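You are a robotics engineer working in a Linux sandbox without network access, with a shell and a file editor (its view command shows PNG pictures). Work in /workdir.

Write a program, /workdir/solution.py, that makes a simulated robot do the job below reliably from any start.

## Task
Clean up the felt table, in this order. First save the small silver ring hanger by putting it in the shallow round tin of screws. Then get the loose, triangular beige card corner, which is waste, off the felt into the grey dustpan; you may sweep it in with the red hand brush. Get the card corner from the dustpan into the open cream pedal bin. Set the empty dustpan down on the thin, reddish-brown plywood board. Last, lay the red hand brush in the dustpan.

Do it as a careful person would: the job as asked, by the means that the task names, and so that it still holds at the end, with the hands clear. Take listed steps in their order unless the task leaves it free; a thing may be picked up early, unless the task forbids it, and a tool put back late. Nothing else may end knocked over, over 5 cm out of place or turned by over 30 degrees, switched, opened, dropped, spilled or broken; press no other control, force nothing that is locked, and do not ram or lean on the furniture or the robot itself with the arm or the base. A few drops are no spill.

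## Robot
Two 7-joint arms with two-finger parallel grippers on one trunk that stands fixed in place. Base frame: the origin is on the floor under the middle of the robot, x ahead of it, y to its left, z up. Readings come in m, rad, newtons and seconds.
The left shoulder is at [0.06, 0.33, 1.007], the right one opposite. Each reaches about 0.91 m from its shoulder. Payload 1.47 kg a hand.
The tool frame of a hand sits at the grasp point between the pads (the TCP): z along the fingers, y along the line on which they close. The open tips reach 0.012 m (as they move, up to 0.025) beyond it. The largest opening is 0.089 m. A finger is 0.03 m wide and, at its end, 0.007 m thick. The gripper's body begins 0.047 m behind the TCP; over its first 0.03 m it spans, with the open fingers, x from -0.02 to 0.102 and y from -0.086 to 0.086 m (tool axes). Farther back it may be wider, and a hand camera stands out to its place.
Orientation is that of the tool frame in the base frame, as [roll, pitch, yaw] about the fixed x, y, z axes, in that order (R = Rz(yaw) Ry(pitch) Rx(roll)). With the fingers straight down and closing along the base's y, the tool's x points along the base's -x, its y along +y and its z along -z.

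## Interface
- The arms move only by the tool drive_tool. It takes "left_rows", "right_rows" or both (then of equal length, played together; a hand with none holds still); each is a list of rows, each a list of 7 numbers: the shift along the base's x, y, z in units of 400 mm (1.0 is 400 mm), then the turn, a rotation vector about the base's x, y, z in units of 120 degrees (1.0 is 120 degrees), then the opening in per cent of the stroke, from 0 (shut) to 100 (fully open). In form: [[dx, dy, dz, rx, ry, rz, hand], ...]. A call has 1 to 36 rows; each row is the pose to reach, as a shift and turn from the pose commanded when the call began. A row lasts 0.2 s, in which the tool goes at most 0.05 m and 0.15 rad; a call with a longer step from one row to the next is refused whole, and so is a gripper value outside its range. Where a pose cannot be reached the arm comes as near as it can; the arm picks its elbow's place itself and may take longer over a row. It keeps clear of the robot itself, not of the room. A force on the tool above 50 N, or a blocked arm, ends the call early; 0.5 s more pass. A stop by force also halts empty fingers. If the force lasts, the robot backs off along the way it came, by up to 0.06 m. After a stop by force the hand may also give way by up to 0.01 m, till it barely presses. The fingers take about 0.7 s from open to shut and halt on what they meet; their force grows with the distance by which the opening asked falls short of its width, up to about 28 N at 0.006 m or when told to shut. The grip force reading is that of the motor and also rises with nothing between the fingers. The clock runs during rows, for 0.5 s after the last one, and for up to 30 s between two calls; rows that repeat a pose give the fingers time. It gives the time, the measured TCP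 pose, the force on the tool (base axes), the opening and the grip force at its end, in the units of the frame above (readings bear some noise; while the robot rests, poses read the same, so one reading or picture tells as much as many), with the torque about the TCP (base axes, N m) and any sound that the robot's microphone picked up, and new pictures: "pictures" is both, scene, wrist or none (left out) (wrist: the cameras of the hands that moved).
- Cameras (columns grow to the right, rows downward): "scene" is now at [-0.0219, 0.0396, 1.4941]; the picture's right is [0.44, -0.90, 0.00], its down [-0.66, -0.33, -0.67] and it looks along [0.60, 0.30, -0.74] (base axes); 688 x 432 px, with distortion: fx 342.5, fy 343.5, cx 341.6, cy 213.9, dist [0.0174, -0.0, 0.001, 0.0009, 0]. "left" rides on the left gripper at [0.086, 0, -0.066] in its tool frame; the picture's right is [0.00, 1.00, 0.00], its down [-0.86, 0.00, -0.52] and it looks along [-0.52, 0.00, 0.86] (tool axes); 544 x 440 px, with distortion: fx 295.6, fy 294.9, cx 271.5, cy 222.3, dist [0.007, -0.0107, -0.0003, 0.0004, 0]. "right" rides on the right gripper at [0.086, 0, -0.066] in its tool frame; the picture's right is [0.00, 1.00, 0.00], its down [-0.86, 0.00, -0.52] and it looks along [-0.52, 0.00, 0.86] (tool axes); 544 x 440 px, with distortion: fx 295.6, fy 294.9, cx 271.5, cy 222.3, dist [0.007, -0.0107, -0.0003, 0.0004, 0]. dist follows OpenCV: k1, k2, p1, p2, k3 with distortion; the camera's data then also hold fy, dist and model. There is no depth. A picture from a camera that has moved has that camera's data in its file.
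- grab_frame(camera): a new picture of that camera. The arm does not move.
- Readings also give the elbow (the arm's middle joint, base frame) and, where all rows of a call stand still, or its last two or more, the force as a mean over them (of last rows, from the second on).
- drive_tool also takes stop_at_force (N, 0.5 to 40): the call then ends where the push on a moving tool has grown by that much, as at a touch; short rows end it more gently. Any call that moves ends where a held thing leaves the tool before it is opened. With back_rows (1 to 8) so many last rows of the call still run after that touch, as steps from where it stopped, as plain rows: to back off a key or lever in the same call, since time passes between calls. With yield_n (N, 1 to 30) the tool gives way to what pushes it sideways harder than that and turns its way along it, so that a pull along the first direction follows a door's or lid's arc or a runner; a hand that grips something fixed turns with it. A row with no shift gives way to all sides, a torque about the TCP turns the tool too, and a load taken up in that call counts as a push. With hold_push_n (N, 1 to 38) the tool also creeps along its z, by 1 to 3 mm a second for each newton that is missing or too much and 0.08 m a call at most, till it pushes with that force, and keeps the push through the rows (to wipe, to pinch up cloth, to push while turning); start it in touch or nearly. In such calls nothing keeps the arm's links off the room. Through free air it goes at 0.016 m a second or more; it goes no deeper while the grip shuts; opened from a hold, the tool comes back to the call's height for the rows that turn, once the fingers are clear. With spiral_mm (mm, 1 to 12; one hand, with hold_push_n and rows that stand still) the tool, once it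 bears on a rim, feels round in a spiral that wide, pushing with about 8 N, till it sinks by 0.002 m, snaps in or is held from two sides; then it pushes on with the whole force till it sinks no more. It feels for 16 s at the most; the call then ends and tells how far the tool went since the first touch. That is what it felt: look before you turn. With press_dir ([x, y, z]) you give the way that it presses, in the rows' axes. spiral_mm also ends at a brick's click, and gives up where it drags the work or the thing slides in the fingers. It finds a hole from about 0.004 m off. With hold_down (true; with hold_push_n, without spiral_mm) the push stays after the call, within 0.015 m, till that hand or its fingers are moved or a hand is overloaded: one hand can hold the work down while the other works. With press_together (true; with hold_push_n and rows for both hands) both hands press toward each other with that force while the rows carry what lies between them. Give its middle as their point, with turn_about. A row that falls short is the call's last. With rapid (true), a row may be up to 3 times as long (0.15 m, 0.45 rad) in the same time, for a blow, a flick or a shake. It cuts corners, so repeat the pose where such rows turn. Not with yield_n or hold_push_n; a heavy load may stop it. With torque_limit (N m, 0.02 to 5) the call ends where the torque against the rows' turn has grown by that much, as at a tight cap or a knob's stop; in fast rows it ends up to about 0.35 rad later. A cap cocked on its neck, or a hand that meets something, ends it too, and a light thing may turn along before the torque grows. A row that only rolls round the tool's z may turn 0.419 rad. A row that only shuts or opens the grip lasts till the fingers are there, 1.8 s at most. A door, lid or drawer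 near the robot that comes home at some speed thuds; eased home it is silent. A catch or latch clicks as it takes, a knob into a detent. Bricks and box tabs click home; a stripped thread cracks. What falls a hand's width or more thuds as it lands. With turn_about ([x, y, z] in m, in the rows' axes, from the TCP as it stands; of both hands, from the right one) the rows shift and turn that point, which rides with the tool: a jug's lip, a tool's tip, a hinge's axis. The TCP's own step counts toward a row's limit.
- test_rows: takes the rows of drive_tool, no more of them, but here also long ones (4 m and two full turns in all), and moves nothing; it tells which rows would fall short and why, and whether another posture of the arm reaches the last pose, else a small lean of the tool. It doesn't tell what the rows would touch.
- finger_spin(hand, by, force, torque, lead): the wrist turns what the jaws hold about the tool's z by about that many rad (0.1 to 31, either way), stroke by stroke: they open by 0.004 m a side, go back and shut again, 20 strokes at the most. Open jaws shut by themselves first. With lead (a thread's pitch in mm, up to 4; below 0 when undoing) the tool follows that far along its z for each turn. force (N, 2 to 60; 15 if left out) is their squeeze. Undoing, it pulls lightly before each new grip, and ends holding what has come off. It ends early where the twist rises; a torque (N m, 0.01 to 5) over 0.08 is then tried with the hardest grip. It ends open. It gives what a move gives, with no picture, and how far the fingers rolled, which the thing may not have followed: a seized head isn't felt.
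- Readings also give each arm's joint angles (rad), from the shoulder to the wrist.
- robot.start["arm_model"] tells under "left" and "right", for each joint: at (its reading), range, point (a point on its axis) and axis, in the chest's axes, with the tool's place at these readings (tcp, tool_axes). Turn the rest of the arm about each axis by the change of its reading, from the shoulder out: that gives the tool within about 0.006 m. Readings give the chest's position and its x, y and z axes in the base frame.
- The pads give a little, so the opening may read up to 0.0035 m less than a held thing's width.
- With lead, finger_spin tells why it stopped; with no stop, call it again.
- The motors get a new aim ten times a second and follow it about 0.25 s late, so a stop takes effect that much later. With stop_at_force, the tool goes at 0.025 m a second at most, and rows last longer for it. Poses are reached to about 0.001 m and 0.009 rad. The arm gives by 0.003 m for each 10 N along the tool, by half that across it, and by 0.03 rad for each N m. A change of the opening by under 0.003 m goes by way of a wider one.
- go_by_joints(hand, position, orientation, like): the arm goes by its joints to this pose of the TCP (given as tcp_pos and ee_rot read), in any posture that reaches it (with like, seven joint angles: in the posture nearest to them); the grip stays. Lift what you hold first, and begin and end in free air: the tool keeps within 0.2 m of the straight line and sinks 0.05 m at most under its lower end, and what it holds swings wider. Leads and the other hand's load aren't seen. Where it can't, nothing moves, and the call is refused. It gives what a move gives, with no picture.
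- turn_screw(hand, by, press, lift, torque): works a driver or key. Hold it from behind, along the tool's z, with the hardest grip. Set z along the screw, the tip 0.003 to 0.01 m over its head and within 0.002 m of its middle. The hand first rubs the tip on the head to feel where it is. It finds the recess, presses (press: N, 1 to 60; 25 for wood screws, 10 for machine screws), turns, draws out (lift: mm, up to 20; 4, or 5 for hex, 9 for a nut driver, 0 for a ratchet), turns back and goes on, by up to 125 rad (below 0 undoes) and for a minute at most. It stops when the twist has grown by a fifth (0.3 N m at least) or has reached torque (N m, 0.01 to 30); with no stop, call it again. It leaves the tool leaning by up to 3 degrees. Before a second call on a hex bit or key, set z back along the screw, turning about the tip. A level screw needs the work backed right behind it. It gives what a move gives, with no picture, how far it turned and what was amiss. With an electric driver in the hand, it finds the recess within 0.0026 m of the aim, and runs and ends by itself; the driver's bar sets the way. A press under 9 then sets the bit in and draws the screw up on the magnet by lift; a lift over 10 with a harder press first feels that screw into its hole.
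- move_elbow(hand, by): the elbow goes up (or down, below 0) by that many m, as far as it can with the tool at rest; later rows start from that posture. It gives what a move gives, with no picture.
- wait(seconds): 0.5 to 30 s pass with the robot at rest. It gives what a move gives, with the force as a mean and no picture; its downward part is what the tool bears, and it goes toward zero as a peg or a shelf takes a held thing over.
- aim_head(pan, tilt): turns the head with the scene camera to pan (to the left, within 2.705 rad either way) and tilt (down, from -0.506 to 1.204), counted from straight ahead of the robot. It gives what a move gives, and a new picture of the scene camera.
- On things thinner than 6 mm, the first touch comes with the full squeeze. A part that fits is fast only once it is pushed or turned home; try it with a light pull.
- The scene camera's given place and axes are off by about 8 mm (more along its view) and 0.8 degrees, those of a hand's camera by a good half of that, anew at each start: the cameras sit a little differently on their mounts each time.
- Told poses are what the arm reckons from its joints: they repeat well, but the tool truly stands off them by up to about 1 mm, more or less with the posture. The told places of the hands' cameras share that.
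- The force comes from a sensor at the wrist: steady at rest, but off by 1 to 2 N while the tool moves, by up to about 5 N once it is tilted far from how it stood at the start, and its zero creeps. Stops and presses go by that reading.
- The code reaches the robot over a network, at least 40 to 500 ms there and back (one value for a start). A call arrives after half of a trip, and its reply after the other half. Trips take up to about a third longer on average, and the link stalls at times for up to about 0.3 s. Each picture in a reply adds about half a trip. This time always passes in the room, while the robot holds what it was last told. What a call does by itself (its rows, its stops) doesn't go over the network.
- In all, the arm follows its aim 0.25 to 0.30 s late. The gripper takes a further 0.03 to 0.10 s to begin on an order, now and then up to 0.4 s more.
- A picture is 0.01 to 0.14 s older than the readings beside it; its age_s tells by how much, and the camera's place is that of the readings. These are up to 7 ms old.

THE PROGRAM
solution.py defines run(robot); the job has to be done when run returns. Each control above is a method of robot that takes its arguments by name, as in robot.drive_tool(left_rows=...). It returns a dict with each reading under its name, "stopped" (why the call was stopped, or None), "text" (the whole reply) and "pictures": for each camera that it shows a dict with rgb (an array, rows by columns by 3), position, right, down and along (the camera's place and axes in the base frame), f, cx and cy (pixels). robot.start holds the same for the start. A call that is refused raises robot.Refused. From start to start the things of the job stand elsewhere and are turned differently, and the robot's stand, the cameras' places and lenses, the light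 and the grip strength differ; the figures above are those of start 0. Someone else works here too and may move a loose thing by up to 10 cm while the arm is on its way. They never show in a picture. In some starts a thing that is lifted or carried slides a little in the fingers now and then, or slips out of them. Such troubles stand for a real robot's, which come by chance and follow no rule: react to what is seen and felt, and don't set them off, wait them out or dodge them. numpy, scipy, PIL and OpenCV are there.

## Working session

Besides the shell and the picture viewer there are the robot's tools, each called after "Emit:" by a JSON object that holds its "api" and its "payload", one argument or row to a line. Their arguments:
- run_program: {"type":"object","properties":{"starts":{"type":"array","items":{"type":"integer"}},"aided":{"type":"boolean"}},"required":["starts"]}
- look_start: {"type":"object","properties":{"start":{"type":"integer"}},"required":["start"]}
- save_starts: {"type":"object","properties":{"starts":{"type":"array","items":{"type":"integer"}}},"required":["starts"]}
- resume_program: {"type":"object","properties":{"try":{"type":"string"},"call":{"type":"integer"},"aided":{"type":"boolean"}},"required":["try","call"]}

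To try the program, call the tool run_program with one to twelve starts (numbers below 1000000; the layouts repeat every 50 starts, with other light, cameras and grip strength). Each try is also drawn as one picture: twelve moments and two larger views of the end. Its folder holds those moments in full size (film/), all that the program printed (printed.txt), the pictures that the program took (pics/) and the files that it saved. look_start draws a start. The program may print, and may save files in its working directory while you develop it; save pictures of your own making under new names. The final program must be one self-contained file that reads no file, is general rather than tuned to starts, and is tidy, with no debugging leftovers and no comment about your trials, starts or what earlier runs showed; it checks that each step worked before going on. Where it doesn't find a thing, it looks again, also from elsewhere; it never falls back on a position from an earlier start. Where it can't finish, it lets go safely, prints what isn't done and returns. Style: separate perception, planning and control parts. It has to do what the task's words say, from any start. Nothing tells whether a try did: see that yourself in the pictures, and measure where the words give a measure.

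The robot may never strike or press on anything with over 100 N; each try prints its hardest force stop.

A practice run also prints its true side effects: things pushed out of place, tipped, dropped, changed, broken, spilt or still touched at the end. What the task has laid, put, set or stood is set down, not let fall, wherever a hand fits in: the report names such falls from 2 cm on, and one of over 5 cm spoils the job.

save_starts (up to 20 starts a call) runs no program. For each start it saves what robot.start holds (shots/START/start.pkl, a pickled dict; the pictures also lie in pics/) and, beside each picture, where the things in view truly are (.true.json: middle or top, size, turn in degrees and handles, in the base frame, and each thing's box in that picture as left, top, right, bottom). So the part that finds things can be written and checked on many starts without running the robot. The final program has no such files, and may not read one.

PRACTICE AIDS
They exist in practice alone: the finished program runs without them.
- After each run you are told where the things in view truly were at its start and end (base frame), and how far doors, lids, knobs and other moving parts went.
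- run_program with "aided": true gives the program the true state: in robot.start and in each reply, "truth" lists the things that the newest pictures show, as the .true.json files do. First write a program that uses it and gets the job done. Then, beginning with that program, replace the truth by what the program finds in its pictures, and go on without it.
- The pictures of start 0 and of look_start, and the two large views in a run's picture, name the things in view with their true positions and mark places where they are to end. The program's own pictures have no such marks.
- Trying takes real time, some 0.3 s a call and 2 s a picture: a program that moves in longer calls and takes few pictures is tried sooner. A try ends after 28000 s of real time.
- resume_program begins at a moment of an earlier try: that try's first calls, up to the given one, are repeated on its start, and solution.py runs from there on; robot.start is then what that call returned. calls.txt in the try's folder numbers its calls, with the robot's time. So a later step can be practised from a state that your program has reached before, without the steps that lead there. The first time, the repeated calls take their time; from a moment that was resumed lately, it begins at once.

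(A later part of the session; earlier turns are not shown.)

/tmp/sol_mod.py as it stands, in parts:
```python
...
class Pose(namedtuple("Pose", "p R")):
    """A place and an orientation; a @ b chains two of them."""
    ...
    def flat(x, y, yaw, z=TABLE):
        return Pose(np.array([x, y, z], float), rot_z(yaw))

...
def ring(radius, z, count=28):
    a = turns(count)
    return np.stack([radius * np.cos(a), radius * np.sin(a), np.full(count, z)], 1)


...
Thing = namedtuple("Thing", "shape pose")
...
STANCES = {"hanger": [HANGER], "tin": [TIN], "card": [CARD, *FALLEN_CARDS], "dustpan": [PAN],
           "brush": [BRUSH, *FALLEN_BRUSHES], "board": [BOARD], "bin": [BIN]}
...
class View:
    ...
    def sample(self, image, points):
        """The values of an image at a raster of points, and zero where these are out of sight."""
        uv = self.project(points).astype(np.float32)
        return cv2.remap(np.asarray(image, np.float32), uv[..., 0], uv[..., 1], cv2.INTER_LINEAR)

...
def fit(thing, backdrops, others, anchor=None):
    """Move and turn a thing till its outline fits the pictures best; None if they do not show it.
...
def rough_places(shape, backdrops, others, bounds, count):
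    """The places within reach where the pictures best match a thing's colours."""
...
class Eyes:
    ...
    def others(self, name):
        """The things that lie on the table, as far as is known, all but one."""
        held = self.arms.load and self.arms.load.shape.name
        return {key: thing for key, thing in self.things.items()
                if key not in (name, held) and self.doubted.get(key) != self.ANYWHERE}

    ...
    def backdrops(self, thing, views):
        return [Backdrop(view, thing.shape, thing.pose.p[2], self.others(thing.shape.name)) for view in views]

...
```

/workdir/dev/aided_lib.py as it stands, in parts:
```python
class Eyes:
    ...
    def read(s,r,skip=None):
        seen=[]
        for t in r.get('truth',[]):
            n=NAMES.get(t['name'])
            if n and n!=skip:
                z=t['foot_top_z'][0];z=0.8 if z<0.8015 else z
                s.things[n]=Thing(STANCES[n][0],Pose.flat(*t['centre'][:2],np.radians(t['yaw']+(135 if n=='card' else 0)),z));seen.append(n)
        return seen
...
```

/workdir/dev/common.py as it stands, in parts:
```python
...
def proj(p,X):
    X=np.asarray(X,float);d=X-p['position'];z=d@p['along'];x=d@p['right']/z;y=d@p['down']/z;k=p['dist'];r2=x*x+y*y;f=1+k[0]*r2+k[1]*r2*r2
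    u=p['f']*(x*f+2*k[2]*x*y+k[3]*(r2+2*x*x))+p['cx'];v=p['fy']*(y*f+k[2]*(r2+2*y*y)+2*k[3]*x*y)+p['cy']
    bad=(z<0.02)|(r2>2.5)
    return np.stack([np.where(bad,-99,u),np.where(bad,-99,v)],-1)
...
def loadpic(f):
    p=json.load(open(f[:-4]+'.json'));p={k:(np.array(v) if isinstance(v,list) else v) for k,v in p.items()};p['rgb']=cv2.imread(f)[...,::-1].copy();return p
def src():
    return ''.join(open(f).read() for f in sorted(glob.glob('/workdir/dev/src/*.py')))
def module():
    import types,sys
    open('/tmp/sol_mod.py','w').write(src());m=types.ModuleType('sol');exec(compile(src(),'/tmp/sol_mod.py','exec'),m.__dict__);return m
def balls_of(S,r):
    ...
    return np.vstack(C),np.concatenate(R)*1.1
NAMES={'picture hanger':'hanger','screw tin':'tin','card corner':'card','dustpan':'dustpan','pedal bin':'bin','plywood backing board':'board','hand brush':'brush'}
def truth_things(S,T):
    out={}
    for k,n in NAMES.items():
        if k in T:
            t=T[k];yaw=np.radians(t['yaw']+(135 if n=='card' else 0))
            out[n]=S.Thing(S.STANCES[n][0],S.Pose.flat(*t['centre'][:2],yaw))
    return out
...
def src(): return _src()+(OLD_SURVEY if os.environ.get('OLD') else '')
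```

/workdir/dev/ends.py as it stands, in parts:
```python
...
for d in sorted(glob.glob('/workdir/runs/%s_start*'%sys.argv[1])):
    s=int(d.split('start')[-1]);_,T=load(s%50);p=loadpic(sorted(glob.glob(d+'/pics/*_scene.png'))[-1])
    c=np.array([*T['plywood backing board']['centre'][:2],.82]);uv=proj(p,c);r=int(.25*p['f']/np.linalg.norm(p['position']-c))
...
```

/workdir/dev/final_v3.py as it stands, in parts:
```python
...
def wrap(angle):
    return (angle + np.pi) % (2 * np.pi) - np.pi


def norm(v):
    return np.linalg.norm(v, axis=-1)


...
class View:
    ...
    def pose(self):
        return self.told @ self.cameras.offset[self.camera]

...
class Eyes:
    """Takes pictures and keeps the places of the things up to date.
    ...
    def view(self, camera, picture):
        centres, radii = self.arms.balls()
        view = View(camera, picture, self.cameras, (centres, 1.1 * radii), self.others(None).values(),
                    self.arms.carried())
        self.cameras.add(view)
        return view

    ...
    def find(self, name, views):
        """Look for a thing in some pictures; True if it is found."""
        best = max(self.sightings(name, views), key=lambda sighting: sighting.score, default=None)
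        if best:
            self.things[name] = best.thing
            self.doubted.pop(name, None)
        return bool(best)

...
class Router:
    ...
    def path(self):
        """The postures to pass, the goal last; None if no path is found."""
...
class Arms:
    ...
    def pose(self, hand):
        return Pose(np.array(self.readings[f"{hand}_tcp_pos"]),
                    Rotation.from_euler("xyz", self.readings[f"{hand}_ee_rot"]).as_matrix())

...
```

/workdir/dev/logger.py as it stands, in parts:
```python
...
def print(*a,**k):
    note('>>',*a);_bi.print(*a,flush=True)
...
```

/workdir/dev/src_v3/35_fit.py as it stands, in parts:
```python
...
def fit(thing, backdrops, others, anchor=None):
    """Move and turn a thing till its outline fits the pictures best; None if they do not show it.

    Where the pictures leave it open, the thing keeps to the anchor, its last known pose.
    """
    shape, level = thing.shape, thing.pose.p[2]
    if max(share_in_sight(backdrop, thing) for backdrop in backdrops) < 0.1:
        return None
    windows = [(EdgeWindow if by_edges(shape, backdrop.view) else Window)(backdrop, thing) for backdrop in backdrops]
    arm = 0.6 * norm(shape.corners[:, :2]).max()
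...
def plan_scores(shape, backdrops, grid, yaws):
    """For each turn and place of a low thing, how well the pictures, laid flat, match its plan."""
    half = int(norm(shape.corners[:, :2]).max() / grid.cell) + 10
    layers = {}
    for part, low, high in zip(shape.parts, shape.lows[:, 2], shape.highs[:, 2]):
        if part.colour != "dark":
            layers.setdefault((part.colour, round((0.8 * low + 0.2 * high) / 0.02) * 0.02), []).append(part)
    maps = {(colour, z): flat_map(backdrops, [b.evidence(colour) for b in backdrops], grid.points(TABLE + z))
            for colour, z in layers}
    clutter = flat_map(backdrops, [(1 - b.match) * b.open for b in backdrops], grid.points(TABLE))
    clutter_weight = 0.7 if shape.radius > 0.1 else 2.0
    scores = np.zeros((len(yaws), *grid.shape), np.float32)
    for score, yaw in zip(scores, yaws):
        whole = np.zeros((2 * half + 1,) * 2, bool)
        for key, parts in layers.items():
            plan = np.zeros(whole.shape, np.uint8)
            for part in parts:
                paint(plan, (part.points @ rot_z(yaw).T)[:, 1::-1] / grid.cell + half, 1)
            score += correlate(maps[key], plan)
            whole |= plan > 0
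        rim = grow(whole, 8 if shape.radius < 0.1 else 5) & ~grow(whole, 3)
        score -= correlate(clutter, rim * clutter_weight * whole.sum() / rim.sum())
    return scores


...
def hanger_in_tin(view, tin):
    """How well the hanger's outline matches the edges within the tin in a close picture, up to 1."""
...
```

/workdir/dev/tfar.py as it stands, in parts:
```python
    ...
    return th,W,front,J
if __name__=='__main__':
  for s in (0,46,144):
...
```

```bash
cd /workdir/dev; nproc; python3 - <<'E'
t=open('src/35_fit.py').read()
a='''        if part.colour != "dark":
            layers.setdefault((part.colour, round((0.8 * low + 0.2 * high) / 0.02) * 0.02), []).append(part)
'''
b='''        colour = "tufts" if part.colour == "bristle" else part.colour  # From above, the red head hides the bristles.
        if colour != "dark":
            layers.setdefault((colour, round((0.8 * low + 0.2 * high) / 0.02) * 0.02), []).append(part)
'''
assert a in t;open('src/35_fit.py','w').write(t.replace(a,b))
E
cat > tbr.py <<'E'
import os;os.environ['OMP_NUM_THREADS']='1';os.environ['OPENBLAS_NUM_THREADS']='1'
import sys,glob,types,time; sys.path.insert(0,'/workdir/dev')
from common import *
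cv2.setNumThreads(1)
def mod(t):
    m=types.ModuleType('v');exec(compile(t,'v','exec'),m.__dict__);return m
M=[mod(open('final_v3.py').read()),mod(src())]
class A:
    load=None
    def carried(s): return []
    def balls(s): return s.b
def one(d):
    s=int(d.split('start')[-1]);_,T=load(s%50);res=[]
    c=np.array(T['hand brush']['centre']) if 'hand brush' in T else np.array([.5165,.795,.839]) if s%50==31 else None
    if c is None: return res
    fs=sorted(glob.glob(d+'/pics/*.png'));sets=[[f for f in fs if f.endswith('scene.png')][:5]]
    hand=[f for f in fs[3:int(len(fs)*(1 if s==481 else .7))] if not f.endswith('scene.png')];P={f:loadpic(f) for f in fs}
    sets+=[[f] for f in hand if (lambda uv:50<uv[0]<490 and 30<uv[1]<300)(proj(P[f],c))][-2:]
    for st in sets:
        row=[]
        for S in M:
            a=A();e=S.Eyes(a);th=truth_things(S,T);e.things={k:v for k,v in th.items() if k in('bin','board')};vs=[]
            for f in st:
                cam=f.split('_')[-1][:-4];C,R=balls_of(S,{'pictures':{cam:P[f]}});a.b=(C,R/1.1);vs.append(e.view(cam,P[f]))
            ok=e.find('brush',vs);b=e.things.get('brush')
            row.append((round(float(np.linalg.norm((b.pose.p-c)[:2])*1000)),round(float(np.degrees(S.wrap(b.pose.yaw-np.radians(T['hand brush']['yaw']) if 'hand brush' in T else b.pose.yaw+.14))))) if ok else None)
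        res.append((s,st[-1].split('/')[-1],*row));print(*res[-1],flush=True)
    return res
if __name__=='__main__':
    from multiprocessing import Pool
    ds=sorted(glob.glob('/workdir/runs/05[789]_start*'),key=lambda d:not d.endswith('481'))
    with Pool(os.cpu_count()) as p: R=sum(p.map(one,ds,1),[])
E
timeout 150 python3 tbr.py > /tmp/tbr.txt 2>&1; cat /tmp/tbr.txt
```

```text
2
484 018_scene.png (1, 0) (2, -1)
481 013_scene.png None None
484 121_left.png None None
481 132_left.png None None
484 128_left.png None None
481 154_left.png None (0, 0)
479 017_scene.png (5, -1) (5, -1)
458 026_scene.png None None
479 088_left.png None None
458 091_left.png None None
479 093_left.png None None
458 098_left.png None None
452 025_scene.png (19, 0) (19, 0)
456 022_scene.png (11, 0) (11, 0)
463 022_scene.png (3, -1) (3, -1)
462 017_scene.png (6, -1) (6, -1)
462 091_left.png None None
463 084_left.png (78, -1) (44, 0)
462 098_left.png None None
463 091_left.png (35, 0) (149, -179)
478 016_scene.png (25, 0) (25, 0)
477 012_scene.png None None
460 016_scene.png None None
454 018_scene.png (14, 0) (15, 0)
476 012_scene.png None None
485 014_scene.png (12, 1) (12, 1)
476 089_left.png None None
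476 094_left.png None None
470 020_scene.png (8, 1) (8, 1)
466 012_scene.png (11, 0) (11, -1)
466 105_left.png (11, -1) (11, -1)
461 014_scene.png (20, -1) (20, -1)
466 108_left.png (7, -1) (8, -1)
461 082_left.png None None
461 086_left.png (119, 180) (17, 0)
473 021_scene.png (3, -1) (3, -1)
474 019_scene.png (10, 1) (10, 1)
474 102_left.png None (4, 0)
474 105_left.png (4, 0) (4, 0)
446 014_scene.png (4, 0) (4, 0)
446 172_left.png None (2, 1)
446 175_left.png None (2, 0)
482 023_scene.png (2, 2) (2, 2)
483 014_scene.png (9, -1) (9, -1)
464 014_scene.png None None
453 016_scene.png (5, 1) (5, 1)
457 014_scene.png (18, 0) (18, 0)
457 101_left.png None None
457 105_left.png (9, 0) (8, 0)
471 022_scene.png None (3, 1)
471 109_left.png None None
471 114_left.png None None
455 018_scene.png (6, 1) (6, 1)
472 016_scene.png None None
465 014_scene.png (24, -179) (15, 0)
465 136_left.png None None
465 141_left.png None None
486 014_scene.png (4, -1) (4, -1)
469 016_scene.png (3, 1) (3, 1)
475 013_scene.png (3, 1) (3, 1)
480 020_scene.png (6, -1) (5, -1)
467 013_scene.png None None
```

```bash
cd /workdir/dev; cat src/*.py > ../solution.py; cp ../solution.py final_v4.py; diff final_v3.py ../solution.py; awk 'length>120' ../solution.py | wc -l; python3 -c "import ast;ast.parse(open('/workdir/solution.py').read())"
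```

```text
957,958c957,959
<         if part.colour != "dark":
<             layers.setdefault((part.colour, round((0.8 * low + 0.2 * high) / 0.02) * 0.02), []).append(part)
---
>         colour = "tufts" if part.colour == "bristle" else part.colour  # From above, the red head hides the bristles.
>         if colour != "dark":
>             layers.setdefault((colour, round((0.8 * low + 0.2 * high) / 0.02) * 0.02), []).append(part)
0
```

Emit:
{"api": "run_program", "payload": {
  "starts": [481,487,488,489,490,491,492,493,494,495,496,497]
}}

```text
start 481: the program ran to its end; ended at 270 s after 164 calls; force stops 0; side effects: none; picture: runs/060_start481/film.png
truly, at the start (base frame, m): picture hanger middle [0.489, 0.38, 0.807], turned 0.0 degrees; screw tin middle [0.562, -0.032, 0.807], turned -23.0 degrees; card corner middle [0.248, -0.146, 0.813], turned 100.0 degrees; dustpan middle [0.37, 0.287, 0.832], turned -90.0 degrees; pedal bin middle [0.34, 0.61, 0.972], turned 0.0 degrees; plywood backing board middle [0.875, 0.459, 0.802], turned -3.0 degrees
truly, at the end (base frame, m): picture hanger middle [0.567, -0.03, 0.813], turned -81.0 degrees; screw tin middle [0.562, -0.032, 0.807], turned -23.0 degrees; dustpan middle [0.87, 0.457, 0.836], turned 177.0 degrees; pedal bin middle [0.34, 0.61, 0.972], turned 0.0 degrees; plywood backing board middle [0.875, 0.459, 0.802], turned -3.0 degrees; hand brush middle [0.853, 0.476, 0.846], turned -137.0 degrees; pedal bin lid middle [0.34, 0.758, 1.274], turned to 94.0 degrees (shut 0.0, open 94.0); pedal middle [0.34, 0.46, 0.839], turned to -0.0 degrees (shut 0.0, open 6.0)
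truly, parts that move: pedal turns from 0 (shut) to 6 (open) degrees: -0 at the start, -0 to -0 on the way, -0 at the end; stapler base turns from 170 (shut) to 0 (open) degrees: 0.1 at the start, 0.1 to 0.1 on the way, 0.1 at the end; stapler handle turns from 0 (shut) to 8 (open) degrees: -0 at the start, -0 to -0 on the way, -0 at the end; pedal bin lid turns from 0 (shut) to 94 (open) degrees: 94 at the start, 94 to 94 on the way, 94 at the end
The table is cleaned up.

start 487: the program ran to its end; ended at 245 s after 139 calls; force stops 0; side effects: none; picture: runs/060_start487/film.png
truly, at the start (base frame, m): picture hanger middle [0.539, 0.43, 0.807], turned 0.0 degrees; screw tin middle [0.528, 0.02, 0.807], turned -25.0 degrees; card corner middle [0.283, 0.077, 0.813], turned 21.0 degrees; dustpan middle [0.42, 0.338, 0.832], turned -90.0 degrees; pedal bin middle [0.331, 0.695, 0.972], turned 94.0 degrees; plywood backing board middle [0.819, 0.429, 0.802], turned 170.0 degrees; hand brush middle [0.71, 0.747, 0.839], turned 18.0 degrees
truly, at the end (base frame, m): screw tin middle [0.528, 0.02, 0.807], turned -25.0 degrees; dustpan middle [0.82, 0.426, 0.836], turned 171.0 degrees; pedal bin middle [0.331, 0.695, 0.972], turned 94.0 degrees; plywood backing board middle [0.819, 0.429, 0.802], turned 171.0 degrees; hand brush middle [0.765, 0.39, 0.847], turned 66.0 degrees; pedal bin lid middle [0.183, 0.685, 1.274], turned to 94.0 degrees (shut 0.0, open 94.0)
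truly, parts that move: stapler base turns from 170 (shut) to 0 (open) degrees: 0.2 at the start, 0.2 to 0.2 on the way, 0.2 at the end; pedal turns from 0 (shut) to 6 (open) degrees: -0 at the start, -0 to -0 on the way, -0 at the end; pedal bin lid turns from 0 (shut) to 94 (open) degrees: 94 at the start, 94 to 94 on the way, 94 at the end; stapler handle turns from 0 (shut) to 8 (open) degrees: -0 at the start, -0 to -0 on the way, -0 at the end
Trying again: something has moved.
The table is cleaned up.

start 488: the program ran to its end; ended at 252 s after 126 calls; force stops 0; side effects: none; picture: runs/060_start488/film.png
truly, at the start (base frame, m): picture hanger middle [0.539, 0.33, 0.807], turned 0.0 degrees; screw tin middle [0.553, -0.041, 0.807], turned -136.0 degrees; card corner middle [0.27, -0.239, 0.813], turned 93.0 degrees; dustpan middle [0.42, 0.238, 0.832], turned -90.0 degrees; pedal bin middle [0.426, 0.592, 0.972], turned 62.0 degrees; plywood backing board middle [0.75, 0.3, 0.802], turned -90.0 degrees; hand brush middle [0.969, 0.616, 0.839], turned 180.0 degrees; pedal bin lid middle [0.295, 0.661, 1.274], turned to 94.0 degrees (shut 0.0, open 94.0)
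truly, at the end (base frame, m): screw tin middle [0.553, -0.041, 0.807], turned -136.0 degrees; dustpan middle [0.743, 0.303, 0.836], turned 92.0 degrees; pedal bin middle [0.426, 0.592, 0.972], turned 62.0 degrees; plywood backing board middle [0.75, 0.3, 0.802], turned -90.0 degrees; hand brush middle [0.787, 0.355, 0.847], turned 180.0 degrees; pedal bin lid middle [0.295, 0.661, 1.274], turned to 94.0 degrees (shut 0.0, open 94.0)
truly, parts that move: pedal bin lid turns from 0 (shut) to 94 (open) degrees: 94 at the start, 94 to 94 on the way, 94 at the end; pedal turns from 0 (shut) to 6 (open) degrees: -0 at the start, -0 to -0 on the way, -0 at the end; stapler base turns from 170 (shut) to 0 (open) degrees: 0.2 at the start, 0.2 to 0.2 on the way, 0.2 at the end; stapler handle turns from 0 (shut) to 8 (open) degrees: -0 at the start, -0 to -0 on the way, -0 at the end
The table is cleaned up.

start 489: the program ran to its end; ended at 310 s after 165 calls; force stops 0; side effects: none; picture: runs/060_start489/film.png
truly, at the start (base frame, m): picture hanger middle [0.489, 0.23, 0.807], turned 0.0 degrees; screw tin middle [0.511, -0.162, 0.807], turned 19.0 degrees; card corner middle [0.372, -0.32, 0.813], turned -83.0 degrees; dustpan middle [0.37, 0.138, 0.832], turned -90.0 degrees; pedal bin middle [0.327, 0.518, 0.972], turned -86.0 degrees; plywood backing board middle [0.735, 0.238, 0.802], turned 178.0 degrees; hand brush middle [0.768, 0.466, 0.839], turned -11.0 degrees; pedal bin lid middle [0.475, 0.528, 1.274], turned to 94.0 degrees (shut 0.0, open 94.0)
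truly, at the end (base frame, m): picture hanger middle [0.523, 0.155, 0.809], turned 19.0 degrees; screw tin middle [0.511, -0.162, 0.807], turned 19.0 degrees; dustpan middle [0.732, 0.235, 0.836], turned 178.0 degrees; pedal bin middle [0.327, 0.518, 0.972], turned -86.0 degrees; plywood backing board middle [0.735, 0.238, 0.802], turned 178.0 degrees; hand brush middle [0.699, 0.28, 0.846], turned -91.0 degrees; pedal bin lid middle [0.475, 0.528, 1.274], turned to 94.0 degrees (shut 0.0, open 94.0); pedal middle [0.177, 0.508, 0.839], turned to -0.0 degrees (shut 0.0, open 6.0)
truly, parts that move: pedal bin lid turns from 0 (shut) to 94 (open) degrees: 94 at the start, 94 to 94 on the way, 94 at the end; pedal turns from 0 (shut) to 6 (open) degrees: -0 at the start, -0 to -0 on the way, -0 at the end; stapler base turns from 170 (shut) to 0 (open) degrees: 0.2 at the start, 0.2 to 0.2 on the way, 0.2 at the end; stapler handle turns from 0 (shut) to 8 (open) degrees: -0 at the start, -0 to -0 on the way, -0 at the end
Trying again: the hanger slipped out of the fingers.
The table is cleaned up.

start 490: the program ran to its end; ended at 287 s after 164 calls; force stops 0; side effects: none; picture: runs/060_start490/film.png
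truly, at the start (base frame, m): picture hanger middle [0.489, 0.28, 0.807], turned 0.0 degrees; screw tin middle [0.493, -0.137, 0.807], turned -90.0 degrees; card corner middle [0.264, -0.204, 0.813], turned 21.0 degrees; dustpan middle [0.37, 0.188, 0.832], turned -90.0 degrees; pedal bin middle [0.318, 0.545, 0.972], turned -80.0 degrees; plywood backing board middle [0.761, 0.257, 0.802], turned -177.0 degrees; hand brush middle [0.621, 0.645, 0.839], turned 174.0 degrees; pedal bin lid middle [0.464, 0.572, 1.274], turned to 94.0 degrees (shut 0.0, open 94.0)
truly, at the end (base frame, m): picture hanger middle [0.497, -0.137, 0.813], turned -60.0 degrees; screw tin middle [0.493, -0.137, 0.807], turned -90.0 degrees; dustpan middle [0.759, 0.257, 0.836], turned -176.0 degrees; pedal bin middle [0.318, 0.545, 0.972], turned -80.0 degrees; plywood backing board middle [0.761, 0.257, 0.802], turned -177.0 degrees; hand brush middle [0.729, 0.224, 0.846], turned 125.0 degrees; pedal bin lid middle [0.464, 0.572, 1.274], turned to 94.0 degrees (shut 0.0, open 94.0); pedal middle [0.17, 0.518, 0.839], turned to -0.0 degrees (shut 0.0, open 6.0)
truly, parts that move: pedal bin lid turns from 0 (shut) to 94 (open) degrees: 94 at the start, 94 to 94 on the way, 94 at the end; pedal turns from 0 (shut) to 6 (open) degrees: -0 at the start, -0 to -0 on the way, -0 at the end; stapler base turns from 170 (shut) to 0 (open) degrees: 0.2 at the start, 0.2 to 0.2 on the way, 0.2 at the end; stapler handle turns from 0 (shut) to 8 (open) degrees: -0 at the start, -0 to -0 on the way, -0 at the end
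Trying again: the way down is not free.
The table is cleaned up.

start 491: the program ran to its end; ended at 270 s after 147 calls; force stops 0; side effects: none; picture: runs/060_start491/film.png
truly, at the start (base frame, m): picture hanger middle [0.539, 0.33, 0.807], turned 0.0 degrees; screw tin middle [0.612, -0.052, 0.807], turned 62.0 degrees; card corner middle [0.465, -0.108, 0.813], turned 166.0 degrees; dustpan middle [0.42, 0.238, 0.832], turned -90.0 degrees; pedal bin middle [0.412, 0.606, 0.972], turned 144.0 degrees; plywood backing board middle [0.775, 0.306, 0.802], turned 93.0 degrees; hand brush middle [0.872, 0.656, 0.839], turned 10.0 degrees; pedal bin lid middle [0.325, 0.486, 1.274], turned to 94.0 degrees (shut 0.0, open 94.0)
truly, at the end (base frame, m): picture hanger middle [0.611, -0.047, 0.811], turned -4.0 degrees; screw tin middle [0.612, -0.052, 0.807], turned 62.0 degrees; dustpan middle [0.774, 0.307, 0.836], turned 93.0 degrees; pedal bin middle [0.412, 0.606, 0.972], turned 144.0 degrees; plywood backing board middle [0.775, 0.306, 0.802], turned 93.0 degrees; hand brush middle [0.753, 0.326, 0.842], turned 26.0 degrees; pedal bin lid middle [0.325, 0.486, 1.274], turned to 94.0 degrees (shut 0.0, open 94.0)
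truly, parts that move: pedal bin lid turns from 0 (shut) to 94 (open) degrees: 94 at the start, 94 to 94 on the way, 94 at the end; stapler base turns from 170 (shut) to 0 (open) degrees: 0.2 at the start, 0.2 to 0.2 on the way, 0.2 at the end; stapler handle turns from 0 (shut) to 8 (open) degrees: -0 at the start, -0 to -0 on the way, -0 at the end; pedal turns from 0 (shut) to 6 (open) degrees: -0 at the start, -0 to -0 on the way, -0 at the end
The table is cleaned up.

start 492: the program ran to its end; ended at 265 s after 140 calls; force stops 0; side effects: none; picture: runs/060_start492/film.png
truly, at the start (base frame, m): picture hanger middle [0.589, 0.38, 0.807], turned 0.0 degrees; screw tin middle [0.662, 0.062, 0.807], turned -102.0 degrees; card corner middle [0.305, -0.032, 0.813], turned -69.0 degrees; dustpan middle [0.47, 0.288, 0.832], turned -90.0 degrees; pedal bin middle [0.397, 0.644, 0.972], turned -173.0 degrees; plywood backing board middle [0.8, 0.35, 0.802], turned -90.0 degrees; hand brush middle [0.957, 0.695, 0.839], turned -165.0 degrees; pedal bin lid middle [0.415, 0.497, 1.274], turned to 94.0 degrees (shut 0.0, open 94.0)
truly, at the end (base frame, m): screw tin middle [0.662, 0.062, 0.807], turned -102.0 degrees; dustpan middle [0.8, 0.351, 0.836], turned 89.0 degrees; pedal bin middle [0.397, 0.644, 0.972], turned -173.0 degrees; plywood backing board middle [0.8, 0.35, 0.802], turned -90.0 degrees; hand brush middle [0.854, 0.385, 0.846], turned 179.0 degrees; pedal bin lid middle [0.415, 0.497, 1.274], turned to 94.0 degrees (shut 0.0, open 94.0)
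truly, parts that move: pedal bin lid turns from 0 (shut) to 94 (open) degrees: 94 at the start, 94 to 94 on the way, 94 at the end; pedal turns from 0 (shut) to 6 (open) degrees: -0 at the start, -0 to -0 on the way, -0 at the end; stapler base turns from 170 (shut) to 0 (open) degrees: 0.2 at the start, 0.2 to 0.2 on the way, 0.2 at the end; stapler handle turns from 0 (shut) to 8 (open) degrees: -0 at the start, -0 to -0 on the way, -0 at the end
The table is cleaned up.

start 493: the program ran to its end; ended at 553 s after 319 calls; force stops 0; side effects: none; picture: runs/060_start493/film.png
truly, at the start (base frame, m): picture hanger middle [0.539, 0.33, 0.807], turned 0.0 degrees; screw tin middle [0.486, -0.131, 0.807], turned -112.0 degrees; card corner middle [0.266, -0.175, 0.813], turned -85.0 degrees; dustpan middle [0.42, 0.238, 0.832], turned -90.0 degrees; pedal bin middle [0.338, 0.602, 0.972], turned -177.0 degrees; plywood backing board middle [0.797, 0.298, 0.802], turned 83.0 degrees; hand brush middle [0.933, 0.705, 0.839], turned -176.0 degrees; pedal bin lid middle [0.344, 0.454, 1.274], turned to 94.0 degrees (shut 0.0, open 94.0)
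truly, at the end (base frame, m): picture hanger middle [0.493, -0.133, 0.813], turned -48.0 degrees; screw tin middle [0.486, -0.131, 0.807], turned -112.0 degrees; dustpan middle [0.794, 0.301, 0.836], turned 84.0 degrees; pedal bin middle [0.338, 0.602, 0.972], turned -177.0 degrees; plywood backing board middle [0.797, 0.298, 0.802], turned 83.0 degrees; hand brush middle [0.954, 0.72, 0.83], turned 179.0 degrees; garden painting middle [0.794, 0.858, 1.222], turned 0.0 degrees
truly, parts that move: pedal bin lid turns from 0 (shut) to 94 (open) degrees: 94 at the start, 94 to 94 on the way, 94 at the end; stapler base turns from 170 (shut) to 0 (open) degrees: 0.2 at the start, 0.2 to 0.2 on the way, 0.2 at the end; stapler handle turns from 0 (shut) to 8 (open) degrees: -0 at the start, -0 to -0 on the way, -0 at the end; pedal turns from 0 (shut) to 6 (open) degrees: -0 at the start, -0 to -0 on the way, -0 at the end
Trying again: the card slipped out of the fingers.
Trying again: no hand can take the card to the dustpan.
Trying again: the dustpan slipped out of the fingers.
Trying again: the brush slipped out of the fingers.
Trying again: no hand can take the brush to the dustpan.
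Trying again: no hand can take the brush to the dustpan.
Trying again: no hand can take the brush to the dustpan.
Trying again: no hand can take the brush to the dustpan.
Trying again: no hand can take the brush to the dustpan.
Trying again: no hand can take the brush to the dustpan.
Trying again: no hand can take the brush to the dustpan.
Trying again: no hand can take the brush to the dustpan.
Trying again: no hand can take the brush to the dustpan.
Trying again: no hand can take the brush to the dustpan.
Trying again: no hand can take the brush to the dustpan.
Trying again: no hand can take the brush to the dustpan.
Trying again: no hand can take the brush to the dustpan.
Stopping: no hand can take the brush to the dustpan, and too much has gone wrong.
Not done: lay the brush in the dustpan.

start 494: the program ran to its end; ended at 225 s after 122 calls; force stops 0; side effects: none; picture: runs/060_start494/film.png
truly, at the start (base frame, m): picture hanger middle [0.539, 0.43, 0.807], turned 0.0 degrees; screw tin middle [0.554, 0.015, 0.807], turned -119.0 degrees; card corner middle [0.443, -0.131, 0.813], turned -171.0 degrees; dustpan middle [0.42, 0.338, 0.832], turned -90.0 degrees; pedal bin middle [0.332, 0.684, 0.972], turned 177.0 degrees; plywood backing board middle [0.766, 0.429, 0.802], turned 88.0 degrees; hand brush middle [0.816, 0.737, 0.839], turned 156.0 degrees; pedal bin lid middle [0.325, 0.536, 1.274], turned to 94.0 degrees (shut 0.0, open 94.0)
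truly, at the end (base frame, m): picture hanger middle [0.56, 0.015, 0.813], turned -22.0 degrees; screw tin middle [0.554, 0.015, 0.807], turned -119.0 degrees; dustpan middle [0.767, 0.427, 0.836], turned 88.0 degrees; pedal bin middle [0.332, 0.684, 0.972], turned 177.0 degrees; plywood backing board middle [0.766, 0.429, 0.802], turned 88.0 degrees; hand brush middle [0.784, 0.449, 0.846], turned 131.0 degrees; pedal bin lid middle [0.325, 0.536, 1.274], turned to 94.0 degrees (shut 0.0, open 94.0)
truly, parts that move: pedal bin lid turns from 0 (shut) to 94 (open) degrees: 94 at the start, 94 to 94 on the way, 94 at the end; stapler base turns from 170 (shut) to 0 (open) degrees: 0.2 at the start, 0.2 to 0.2 on the way, 0.2 at the end; pedal turns from 0 (shut) to 6 (open) degrees: -0 at the start, -0 to -0 on the way, -0 at the end
The table is cleaned up.

start 495: the program ran to its end; ended at 287 s after 171 calls; force stops 0; side effects: none; picture: runs/060_start495/film.png
truly, at the start (base frame, m): picture hanger middle [0.489, 0.38, 0.807], turned 0.0 degrees; screw tin middle [0.516, 0.046, 0.807], turned 90.0 degrees; card corner middle [0.278, 0.047, 0.813], turned 51.0 degrees; dustpan middle [0.37, 0.288, 0.832], turned -90.0 degrees; pedal bin middle [0.288, 0.646, 0.972], turned 2.0 degrees; plywood backing board middle [0.726, 0.391, 0.802], turned 1.0 degrees; hand brush middle [0.851, 0.671, 0.839], turned -127.0 degrees
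truly, at the end (base frame, m): picture hanger middle [0.523, 0.045, 0.813], turned -25.0 degrees; screw tin middle [0.516, 0.046, 0.807], turned 90.0 degrees; dustpan middle [0.722, 0.392, 0.836], turned -178.0 degrees; pedal bin middle [0.288, 0.646, 0.972], turned 2.0 degrees; plywood backing board middle [0.726, 0.391, 0.802], turned 1.0 degrees; hand brush middle [0.704, 0.378, 0.846], turned 137.0 degrees; pedal bin lid middle [0.282, 0.794, 1.274], turned to 94.0 degrees (shut 0.0, open 94.0); pedal middle [0.294, 0.496, 0.839], turned to -0.0 degrees (shut 0.0, open 6.0)
truly, parts that move: stapler handle turns from 0 (shut) to 8 (open) degrees: -0 at the start, -0 to -0 on the way, -0 at the end; stapler base turns from 170 (shut) to 0 (open) degrees: 0.2 at the start, 0.2 to 0.2 on the way, 0.2 at the end; pedal turns from 0 (shut) to 6 (open) degrees: -0 at the start, -0 to -0 on the way, -0 at the end; pedal bin lid turns from 0 (shut) to 94 (open) degrees: 94 at the start, 94 to 94 on the way, 94 at the end
Trying again: something has moved.
Trying again: the card is not where it was.
Trying again: something has moved.
The table is cleaned up.

start 496: the program ran to its end; ended at 424 s after 194 calls; force stops 0; side effects: none; picture: runs/060_start496/film.png
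truly, at the start (base frame, m): picture hanger middle [0.64, 0.13, 0.807], turned 0.0 degrees; screw tin middle [0.592, -0.213, 0.807], turned 72.0 degrees; card corner middle [0.357, -0.211, 0.813], turned -168.0 degrees; dustpan middle [0.52, 0.038, 0.832], turned -90.0 degrees; pedal bin middle [0.495, 0.414, 0.972], turned -160.0 degrees; plywood backing board middle [0.871, 0.096, 0.802], turned -91.0 degrees; hand brush middle [1.053, 0.453, 0.839], turned -167.0 degrees; pedal bin lid middle [0.547, 0.275, 1.274], turned to 94.0 degrees (shut 0.0, open 94.0)
truly, at the end (base frame, m): screw tin middle [0.592, -0.213, 0.807], turned 72.0 degrees; card corner middle [0.498, 0.425, 0.837], turned -78.0 degrees; dustpan middle [0.872, 0.094, 0.836], turned -90.0 degrees; pedal bin middle [0.49, 0.409, 0.972], turned -162.0 degrees; plywood backing board middle [0.871, 0.096, 0.802], turned -91.0 degrees; hand brush middle [0.907, 0.061, 0.846], turned -150.0 degrees; pedal bin lid middle [0.536, 0.268, 1.274], turned to 94.0 degrees (shut 0.0, open 94.0); pedal middle [0.445, 0.552, 0.839], turned to -0.0 degrees (shut 0.0, open 6.0)
truly, parts that move: pedal bin lid turns from 0 (shut) to 94 (open) degrees: 94 at the start, 94 to 94 on the way, 94 at the end; pedal turns from 0 (shut) to 6 (open) degrees: -0 at the start, -0 to -0 on the way, -0 at the end; stapler base turns from 170 (shut) to 0 (open) degrees: 0.2 at the start, 0.2 to 0.2 on the way, 0.2 at the end; stapler handle turns from 0 (shut) to 8 (open) degrees: -0 at the start, -0 to -0 on the way, -0 at the end
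The table is cleaned up.

start 497: the program ran to its end; ended at 243 s after 135 calls; force stops 0; side effects: none; picture: runs/060_start497/film.png
truly, at the start (base frame, m): picture hanger middle [0.489, 0.38, 0.807], turned 0.0 degrees; screw tin middle [0.492, 0.035, 0.807], turned -179.0 degrees; card corner middle [0.32, -0.036, 0.813], turned 24.0 degrees; dustpan middle [0.37, 0.288, 0.832], turned -90.0 degrees; pedal bin middle [0.324, 0.643, 0.972], turned -100.0 degrees; plywood backing board middle [0.7, 0.35, 0.802], turned -90.0 degrees; hand brush middle [0.867, 0.615, 0.839], turned 175.0 degrees
truly, at the end (base frame, m): picture hanger middle [0.495, 0.037, 0.813], turned -32.0 degrees; screw tin middle [0.492, 0.035, 0.807], turned -179.0 degrees; dustpan middle [0.698, 0.345, 0.836], turned 90.0 degrees; pedal bin middle [0.324, 0.643, 0.972], turned -100.0 degrees; plywood backing board middle [0.7, 0.35, 0.802], turned -90.0 degrees; hand brush middle [0.733, 0.364, 0.846], turned 149.0 degrees; pedal bin lid middle [0.47, 0.616, 1.274], turned to 94.0 degrees (shut 0.0, open 94.0); pedal middle [0.176, 0.67, 0.839], turned to -0.0 degrees (shut 0.0, open 6.0)
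truly, parts that move: stapler base turns from 170 (shut) to 0 (open) degrees: 0.2 at the start, 0.2 to 0.2 on the way, 0.2 at the end; stapler handle turns from 0 (shut) to 8 (open) degrees: -0 at the start, -0 to -0 on the way, -0 at the end; pedal bin lid turns from 0 (shut) to 94 (open) degrees: 94 at the start, 94 to 94 on the way, 94 at the end; pedal turns from 0 (shut) to 6 (open) degrees: -0 at the start, -0 to -0 on the way, -0 at the end
The table is cleaned up.
```

```bash
cd /workdir/dev; cat > t489.py <<'E'
import sys,glob; sys.path.insert(0,'/workdir/dev')
from common import *
S=module();_,T=load(39);tin=truth_things(S,T)['tin']
fs=sorted(glob.glob('/workdir/runs/060_start489/pics/*.png'));fs=[f for f in fs if 20<int(f.split('/')[-1][:3])<75][:16];tiles=[]
class A:
    load=None
    def carried(s): return []
    def balls(s): return s.b
a=A();e=S.Eyes(a)
for f in fs:
    p=loadpic(f);cam=f.split('_')[-1][:-4];C,R=balls_of(S,{'pictures':{cam:p}});a.b=(C,R/1.1);v=e.view(cam,p);d=np.linalg.norm(p['position']-tin.pose.p)
    print(f[-13:],p['position'],round(d,2),d<.4 and round(float(S.hanger_in_tin(v,tin)),2))
    im=cv2.imread(f);u=proj(p,[0.523,0.155,0.805]).astype(int);cv2.circle(im,tuple(map(int,u)),22,(0,255,0),1)
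    tiles.append(cv2.putText(cv2.resize(im,(400,320)),f.split('/')[-1],(3,16),0,.6,(0,255,255),2))
while len(tiles)%4: tiles.append(tiles[0]*0)
cv2.imwrite('/tmp/s489.png',np.vstack([np.hstack(tiles[i:i+4]) for i in range(0,len(tiles),4)]))
E
python3 t489.py; sed -n 236,330p src/70_job.py; sed -n 292,312p src/35_fit.py
```

```text
032_scene.png [-0.0398  0.0767  1.5239] 0.94 False
/040_left.png [0.5826 0.2322 1.0069] 0.45 False
/042_left.png [0.5804 0.232  0.9319] 0.42 False
/050_left.png [0.632  0.0644 0.9931] 0.32 0.0
051_scene.png [-0.0184  0.0138  1.4955] 0.89 False
/060_left.png [0.4489 0.1899 1.0586] 0.44 False
/064_left.png [0.3979 0.1946 1.0588] 0.45 False
/068_left.png [0.5326 0.0867 1.0591] 0.36 0.0
/072_left.png [ 0.4893 -0.0265  1.059 ] 0.29 0.3
        self.locate("bin")
        self.look_at_bin()

    def slide_bin_aside(self, step):
        """Make way for a hand to the thing of a step; True if that is done."""
        eyes = self.eyes
        self.slides += 1
        self.look_round(eyes.things["bin"].pose.place((0, 2 * BIN_RADIUS, 0)))
        self.locate("bin")
        things = eyes.things
        goals = goals_aside(things, eyes.CELLS, eyes.bare & eyes.table_cells())
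        plan = self.handler.planner().slide_aside(goals, things[step.name], partial(step.goals, things[step.target]))
        if plan:
            self.bin_home = self.bin_home or things["bin"].pose
            self.slide_bin(plan)
        return bool(plan)

    def bin_is_aside(self):
        return bool(self.bin_home) and norm(self.eyes.things["bin"].pose.p - self.bin_home.p) > 0.025

    def slide_bin_back(self):
        self.locate("bin")
        plan = self.handler.planner().slide(Goal(self.bin_home, 0))
        if not plan:
            raise NoHold("no hand can slide the bin back")
        self.slide_bin(plan)

    def make_do(self, step):
        """Deal with a dustpan that has to be set down again but is out of reach; True if something helps."""
        things = self.eyes.things
        if step.name != "dustpan" or step.name not in self.set_down:
            return False
        if self.bin_is_aside():
            self.slide_bin_back()
        elif lies_on(things["dustpan"], things["board"], self.STABLE_OVERHANG):
            print("The dustpan rests on the board but overhangs it, and no hand can set it straight.")
            self.overhang = self.STABLE_OVERHANG
        else:
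            return False
        return True

    def clear_the_way(self, step):
        """Move what keeps the hands from the thing of a step, if anything does; True if that is done."""
        if step.name != "brush":
            return self.make_room(step.name, 0.035)
        return self.slides < self.SLIDES and self.brush_is_out_of_reach() and self.slide_bin_aside(step)

    def work_on(self, step):
        """Bring a step one move nearer to its end."""
        load = self.arms.load
        if not load:
            if not self.clear_the_way(step):
                self.fetch(step)
        elif load.shape.name != step.name:
            self.park()
        elif not self.eyes.knows(step.target):
            self.locate(step.target)
        else:
            try:
                self.handler.put(step.goals(self.eyes.things[step.target], load.shape), step.touch, step.target)
                self.set_down.add(step.name)
            except OutOfReach:
                self.park()
                raise

    def stand_back(self):
        """Draw the working arm in, and take a last look."""
        with suppress(Mishap):
            self.handler.rest(self.arms.hand)
        self.eyes.review([self.eyes.from_head(self.eyes.things["board"].pose.p)])

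    def recover(self, mishap):
        """Count a mishap; after a knock, see whether the bin still stands where it did."""
        self.mishaps += self.MISHAPS / 3 if isinstance(mishap, Knock) else 1
        if self.mishaps >= self.MISHAPS:
            raise Trouble(f"{mishap}, and too much has gone wrong")
        print(f"Trying again: {mishap}.")
        if isinstance(mishap, Knock):
            self.look_at_bin()

    def do(self):
        self.survey()
        checked = False
        for _ in range(4 * self.MISHAPS):
            try:
                step = self.next_step()
                if step:
                    checked = False
                    self.work_on(step)
                elif self.bin_is_aside():
                    checked = False
                    self.slide_bin_back()
                elif checked:
                    return
                else:
def hanger_in_tin(view, tin):
    """How well the hanger's outline matches the edges within the tin in a close picture, up to 1."""
    cell, half = 0.0007, 30
    points = Grid(tin.pose.p - TIN_RADIUS, tin.pose.p + TIN_RADIUS, cell).points(tin.pose.p[2] + 0.005)
    off_middle = norm((points - tin.pose.p)[..., :2])
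    inside = (off_middle < TIN_RADIUS - 0.006) * (view.sample(grow(view.free, -2), points) > 0.99)
    edges = [field * inside for field in edge_field(view.sample(view.colour[0], points), 0.012)]
    best = 0.0
    for yaw, pitch in product(turns(36), (0, 0.4, 0.8)):
        plan = np.zeros((2 * half + 1,) * 2, np.uint8)
        for part in HANGER.parts:
            paint(plan, (part.points @ (rot_z(yaw) @ rot_y(pitch)).T)[:, 1::-1] / cell + half, 1)
        wanted = edge_field(plan, 0.2)
        score = sum(correlate(field, kernel) for field, kernel in zip(edges, wanted)) / np.hypot(*wanted).sum()
        best = max(best, score[off_middle < TIN_RADIUS - 0.012].max())
    return best


def card_in_bin(view, bin_):
    """The area of the largest beige patch on the bin's floor, in a picture taken from above."""
    cell = 0.002
```

View /tmp/s489.png

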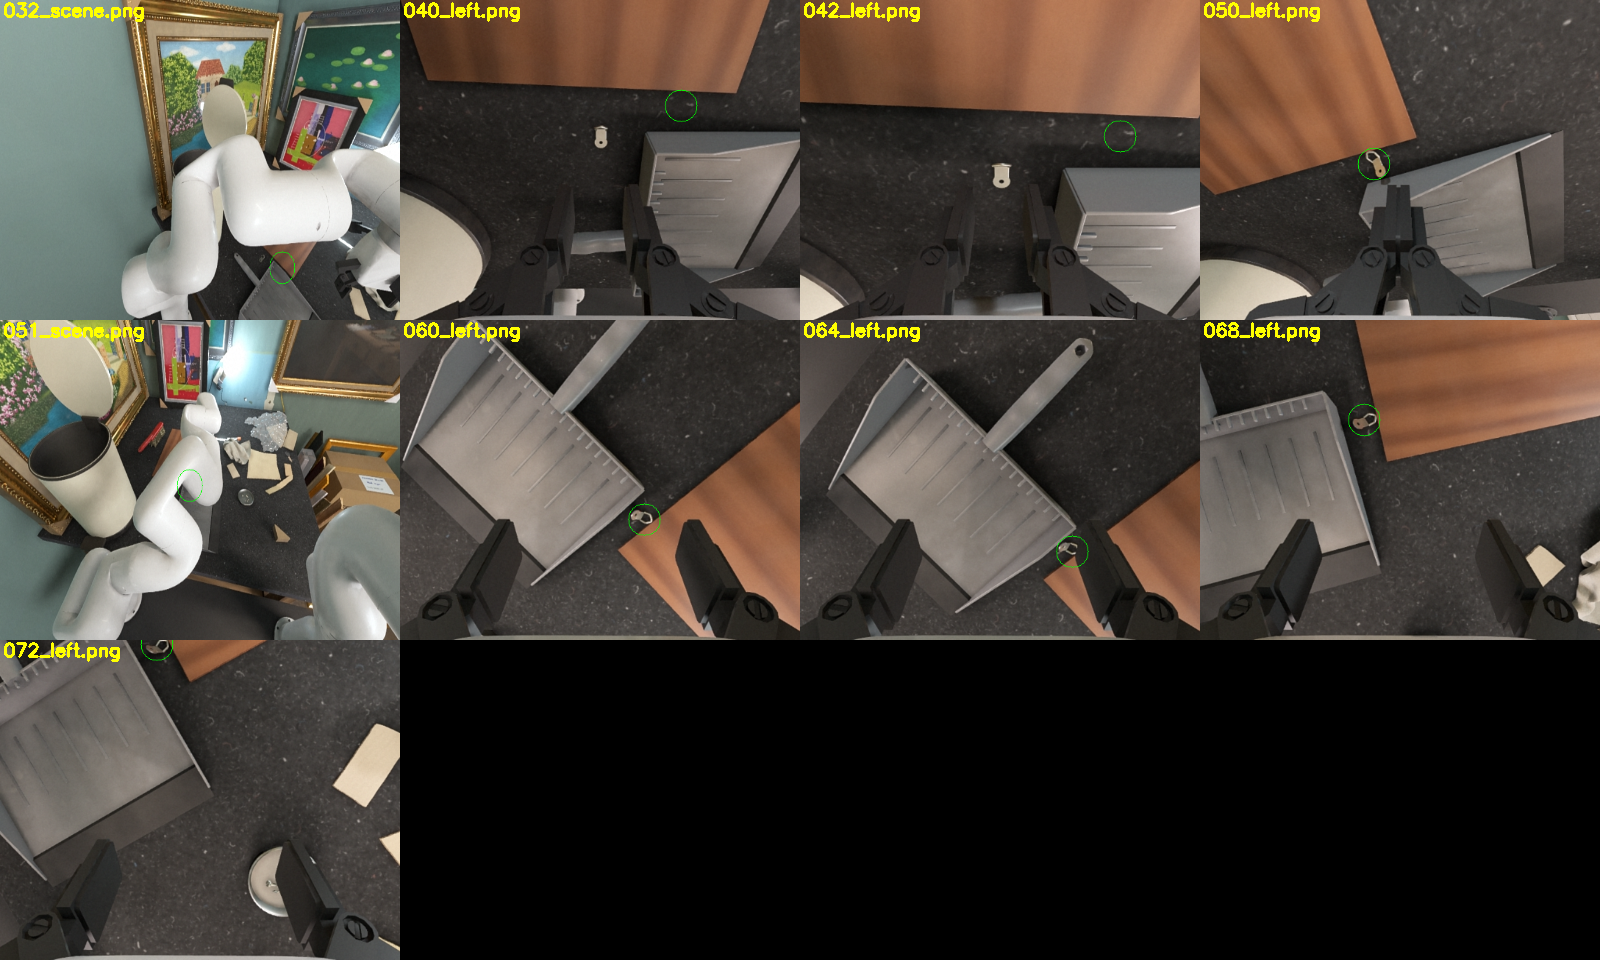

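```bash
cd /workdir/dev; cat > t489b.py <<'E'
import sys,glob; sys.path.insert(0,'/workdir/dev')
from common import *
S=module();_,T=load(39);th=truth_things(S,T);tin=th['tin'];th.pop('hanger')
fs=sorted(glob.glob('/workdir/runs/060_start489/pics/*_left.png'));fs=[f for f in fs if 45<int(f.split('/')[-1][:3])<100]
class A:
    load=None
    def carried(s): return []
    def balls(s): return s.b
a=A();e=S.Eyes(a);e.things=dict(th)
for f in fs:
    p=loadpic(f);C,R=balls_of(S,{'pictures':{'left':p}});a.b=(C,R/1.1);v=e.view('left',p);d=np.linalg.norm(p['position']-tin.pose.p)
    pts=tin.pose.p+S.ring(.02,.005)
    print(f[-12:],p['position'],round(d,2),d<.4 and round(float(S.hanger_in_tin(v,tin)),2),'tin free',v.sample(v.free,pts[None]).mean().round(2))
    if int(f[-12:-9])<70:
      o=e.others('hanger')
      for sh in S.STANCES['hanger']:
        bd=e.backdrops(S.Thing(sh,S.Pose.flat(0,0,0)),[v])
        for st in S.rough_places(sh,bd,o,(np.array([.42,.05]),np.array([.62,.25])),2):
            s=S.fit(st,bd,o)
            if s: print('    ',s.thing.pose.p.round(3),np.round(s[1:],2))
E
timeout 40 python3 t489b.py
```

```text
050_left.png [0.632  0.0644 0.9931] 0.32 0.0 tin free 0.0
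     [0.518 0.152 0.8  ] [208.92   0.76   0.86   1.  ]
     [0.445 0.142 0.803] [19.69  0.76  0.87  0.28]
060_left.png [0.4489 0.1899 1.0586] 0.44 False tin free 0.0
     [0.514 0.152 0.8  ] [185.39   0.8    0.65   0.71]
064_left.png [0.3979 0.1946 1.0588] 0.45 False tin free 0.0
     [0.604 0.088 0.8  ] [4.3667e+02 9.7000e-01 3.8000e-01 1.0000e+00]
068_left.png [0.5326 0.0867 1.0591] 0.36 0.0 tin free 0.0
     [0.424 0.054 0.803] [-4.23  0.48  0.94  0.36]
072_left.png [ 0.4893 -0.0265  1.059 ] 0.29 0.3 tin free 0.37
075_left.png [ 0.5005 -0.0456  1.0586] 0.28 0.36 tin free 0.68
076_left.png [ 0.5004 -0.0455  1.0586] 0.28 0.39 tin free 0.68
080_left.png [ 0.5024 -0.151   1.0326] 0.23 0.47 tin free 1.0
084_left.png [ 0.3859 -0.1866  1.0065] 0.24 0.0 tin free 0.0
087_left.png [ 0.4116 -0.2459  0.9318] 0.19 0.0 tin free 0.0
095_left.png [0.4148 0.1632 1.0096] 0.4 0.36 tin free 1.0
098_left.png [0.4153 0.161  0.935 ] 0.36 0.0 tin free 0.0
```

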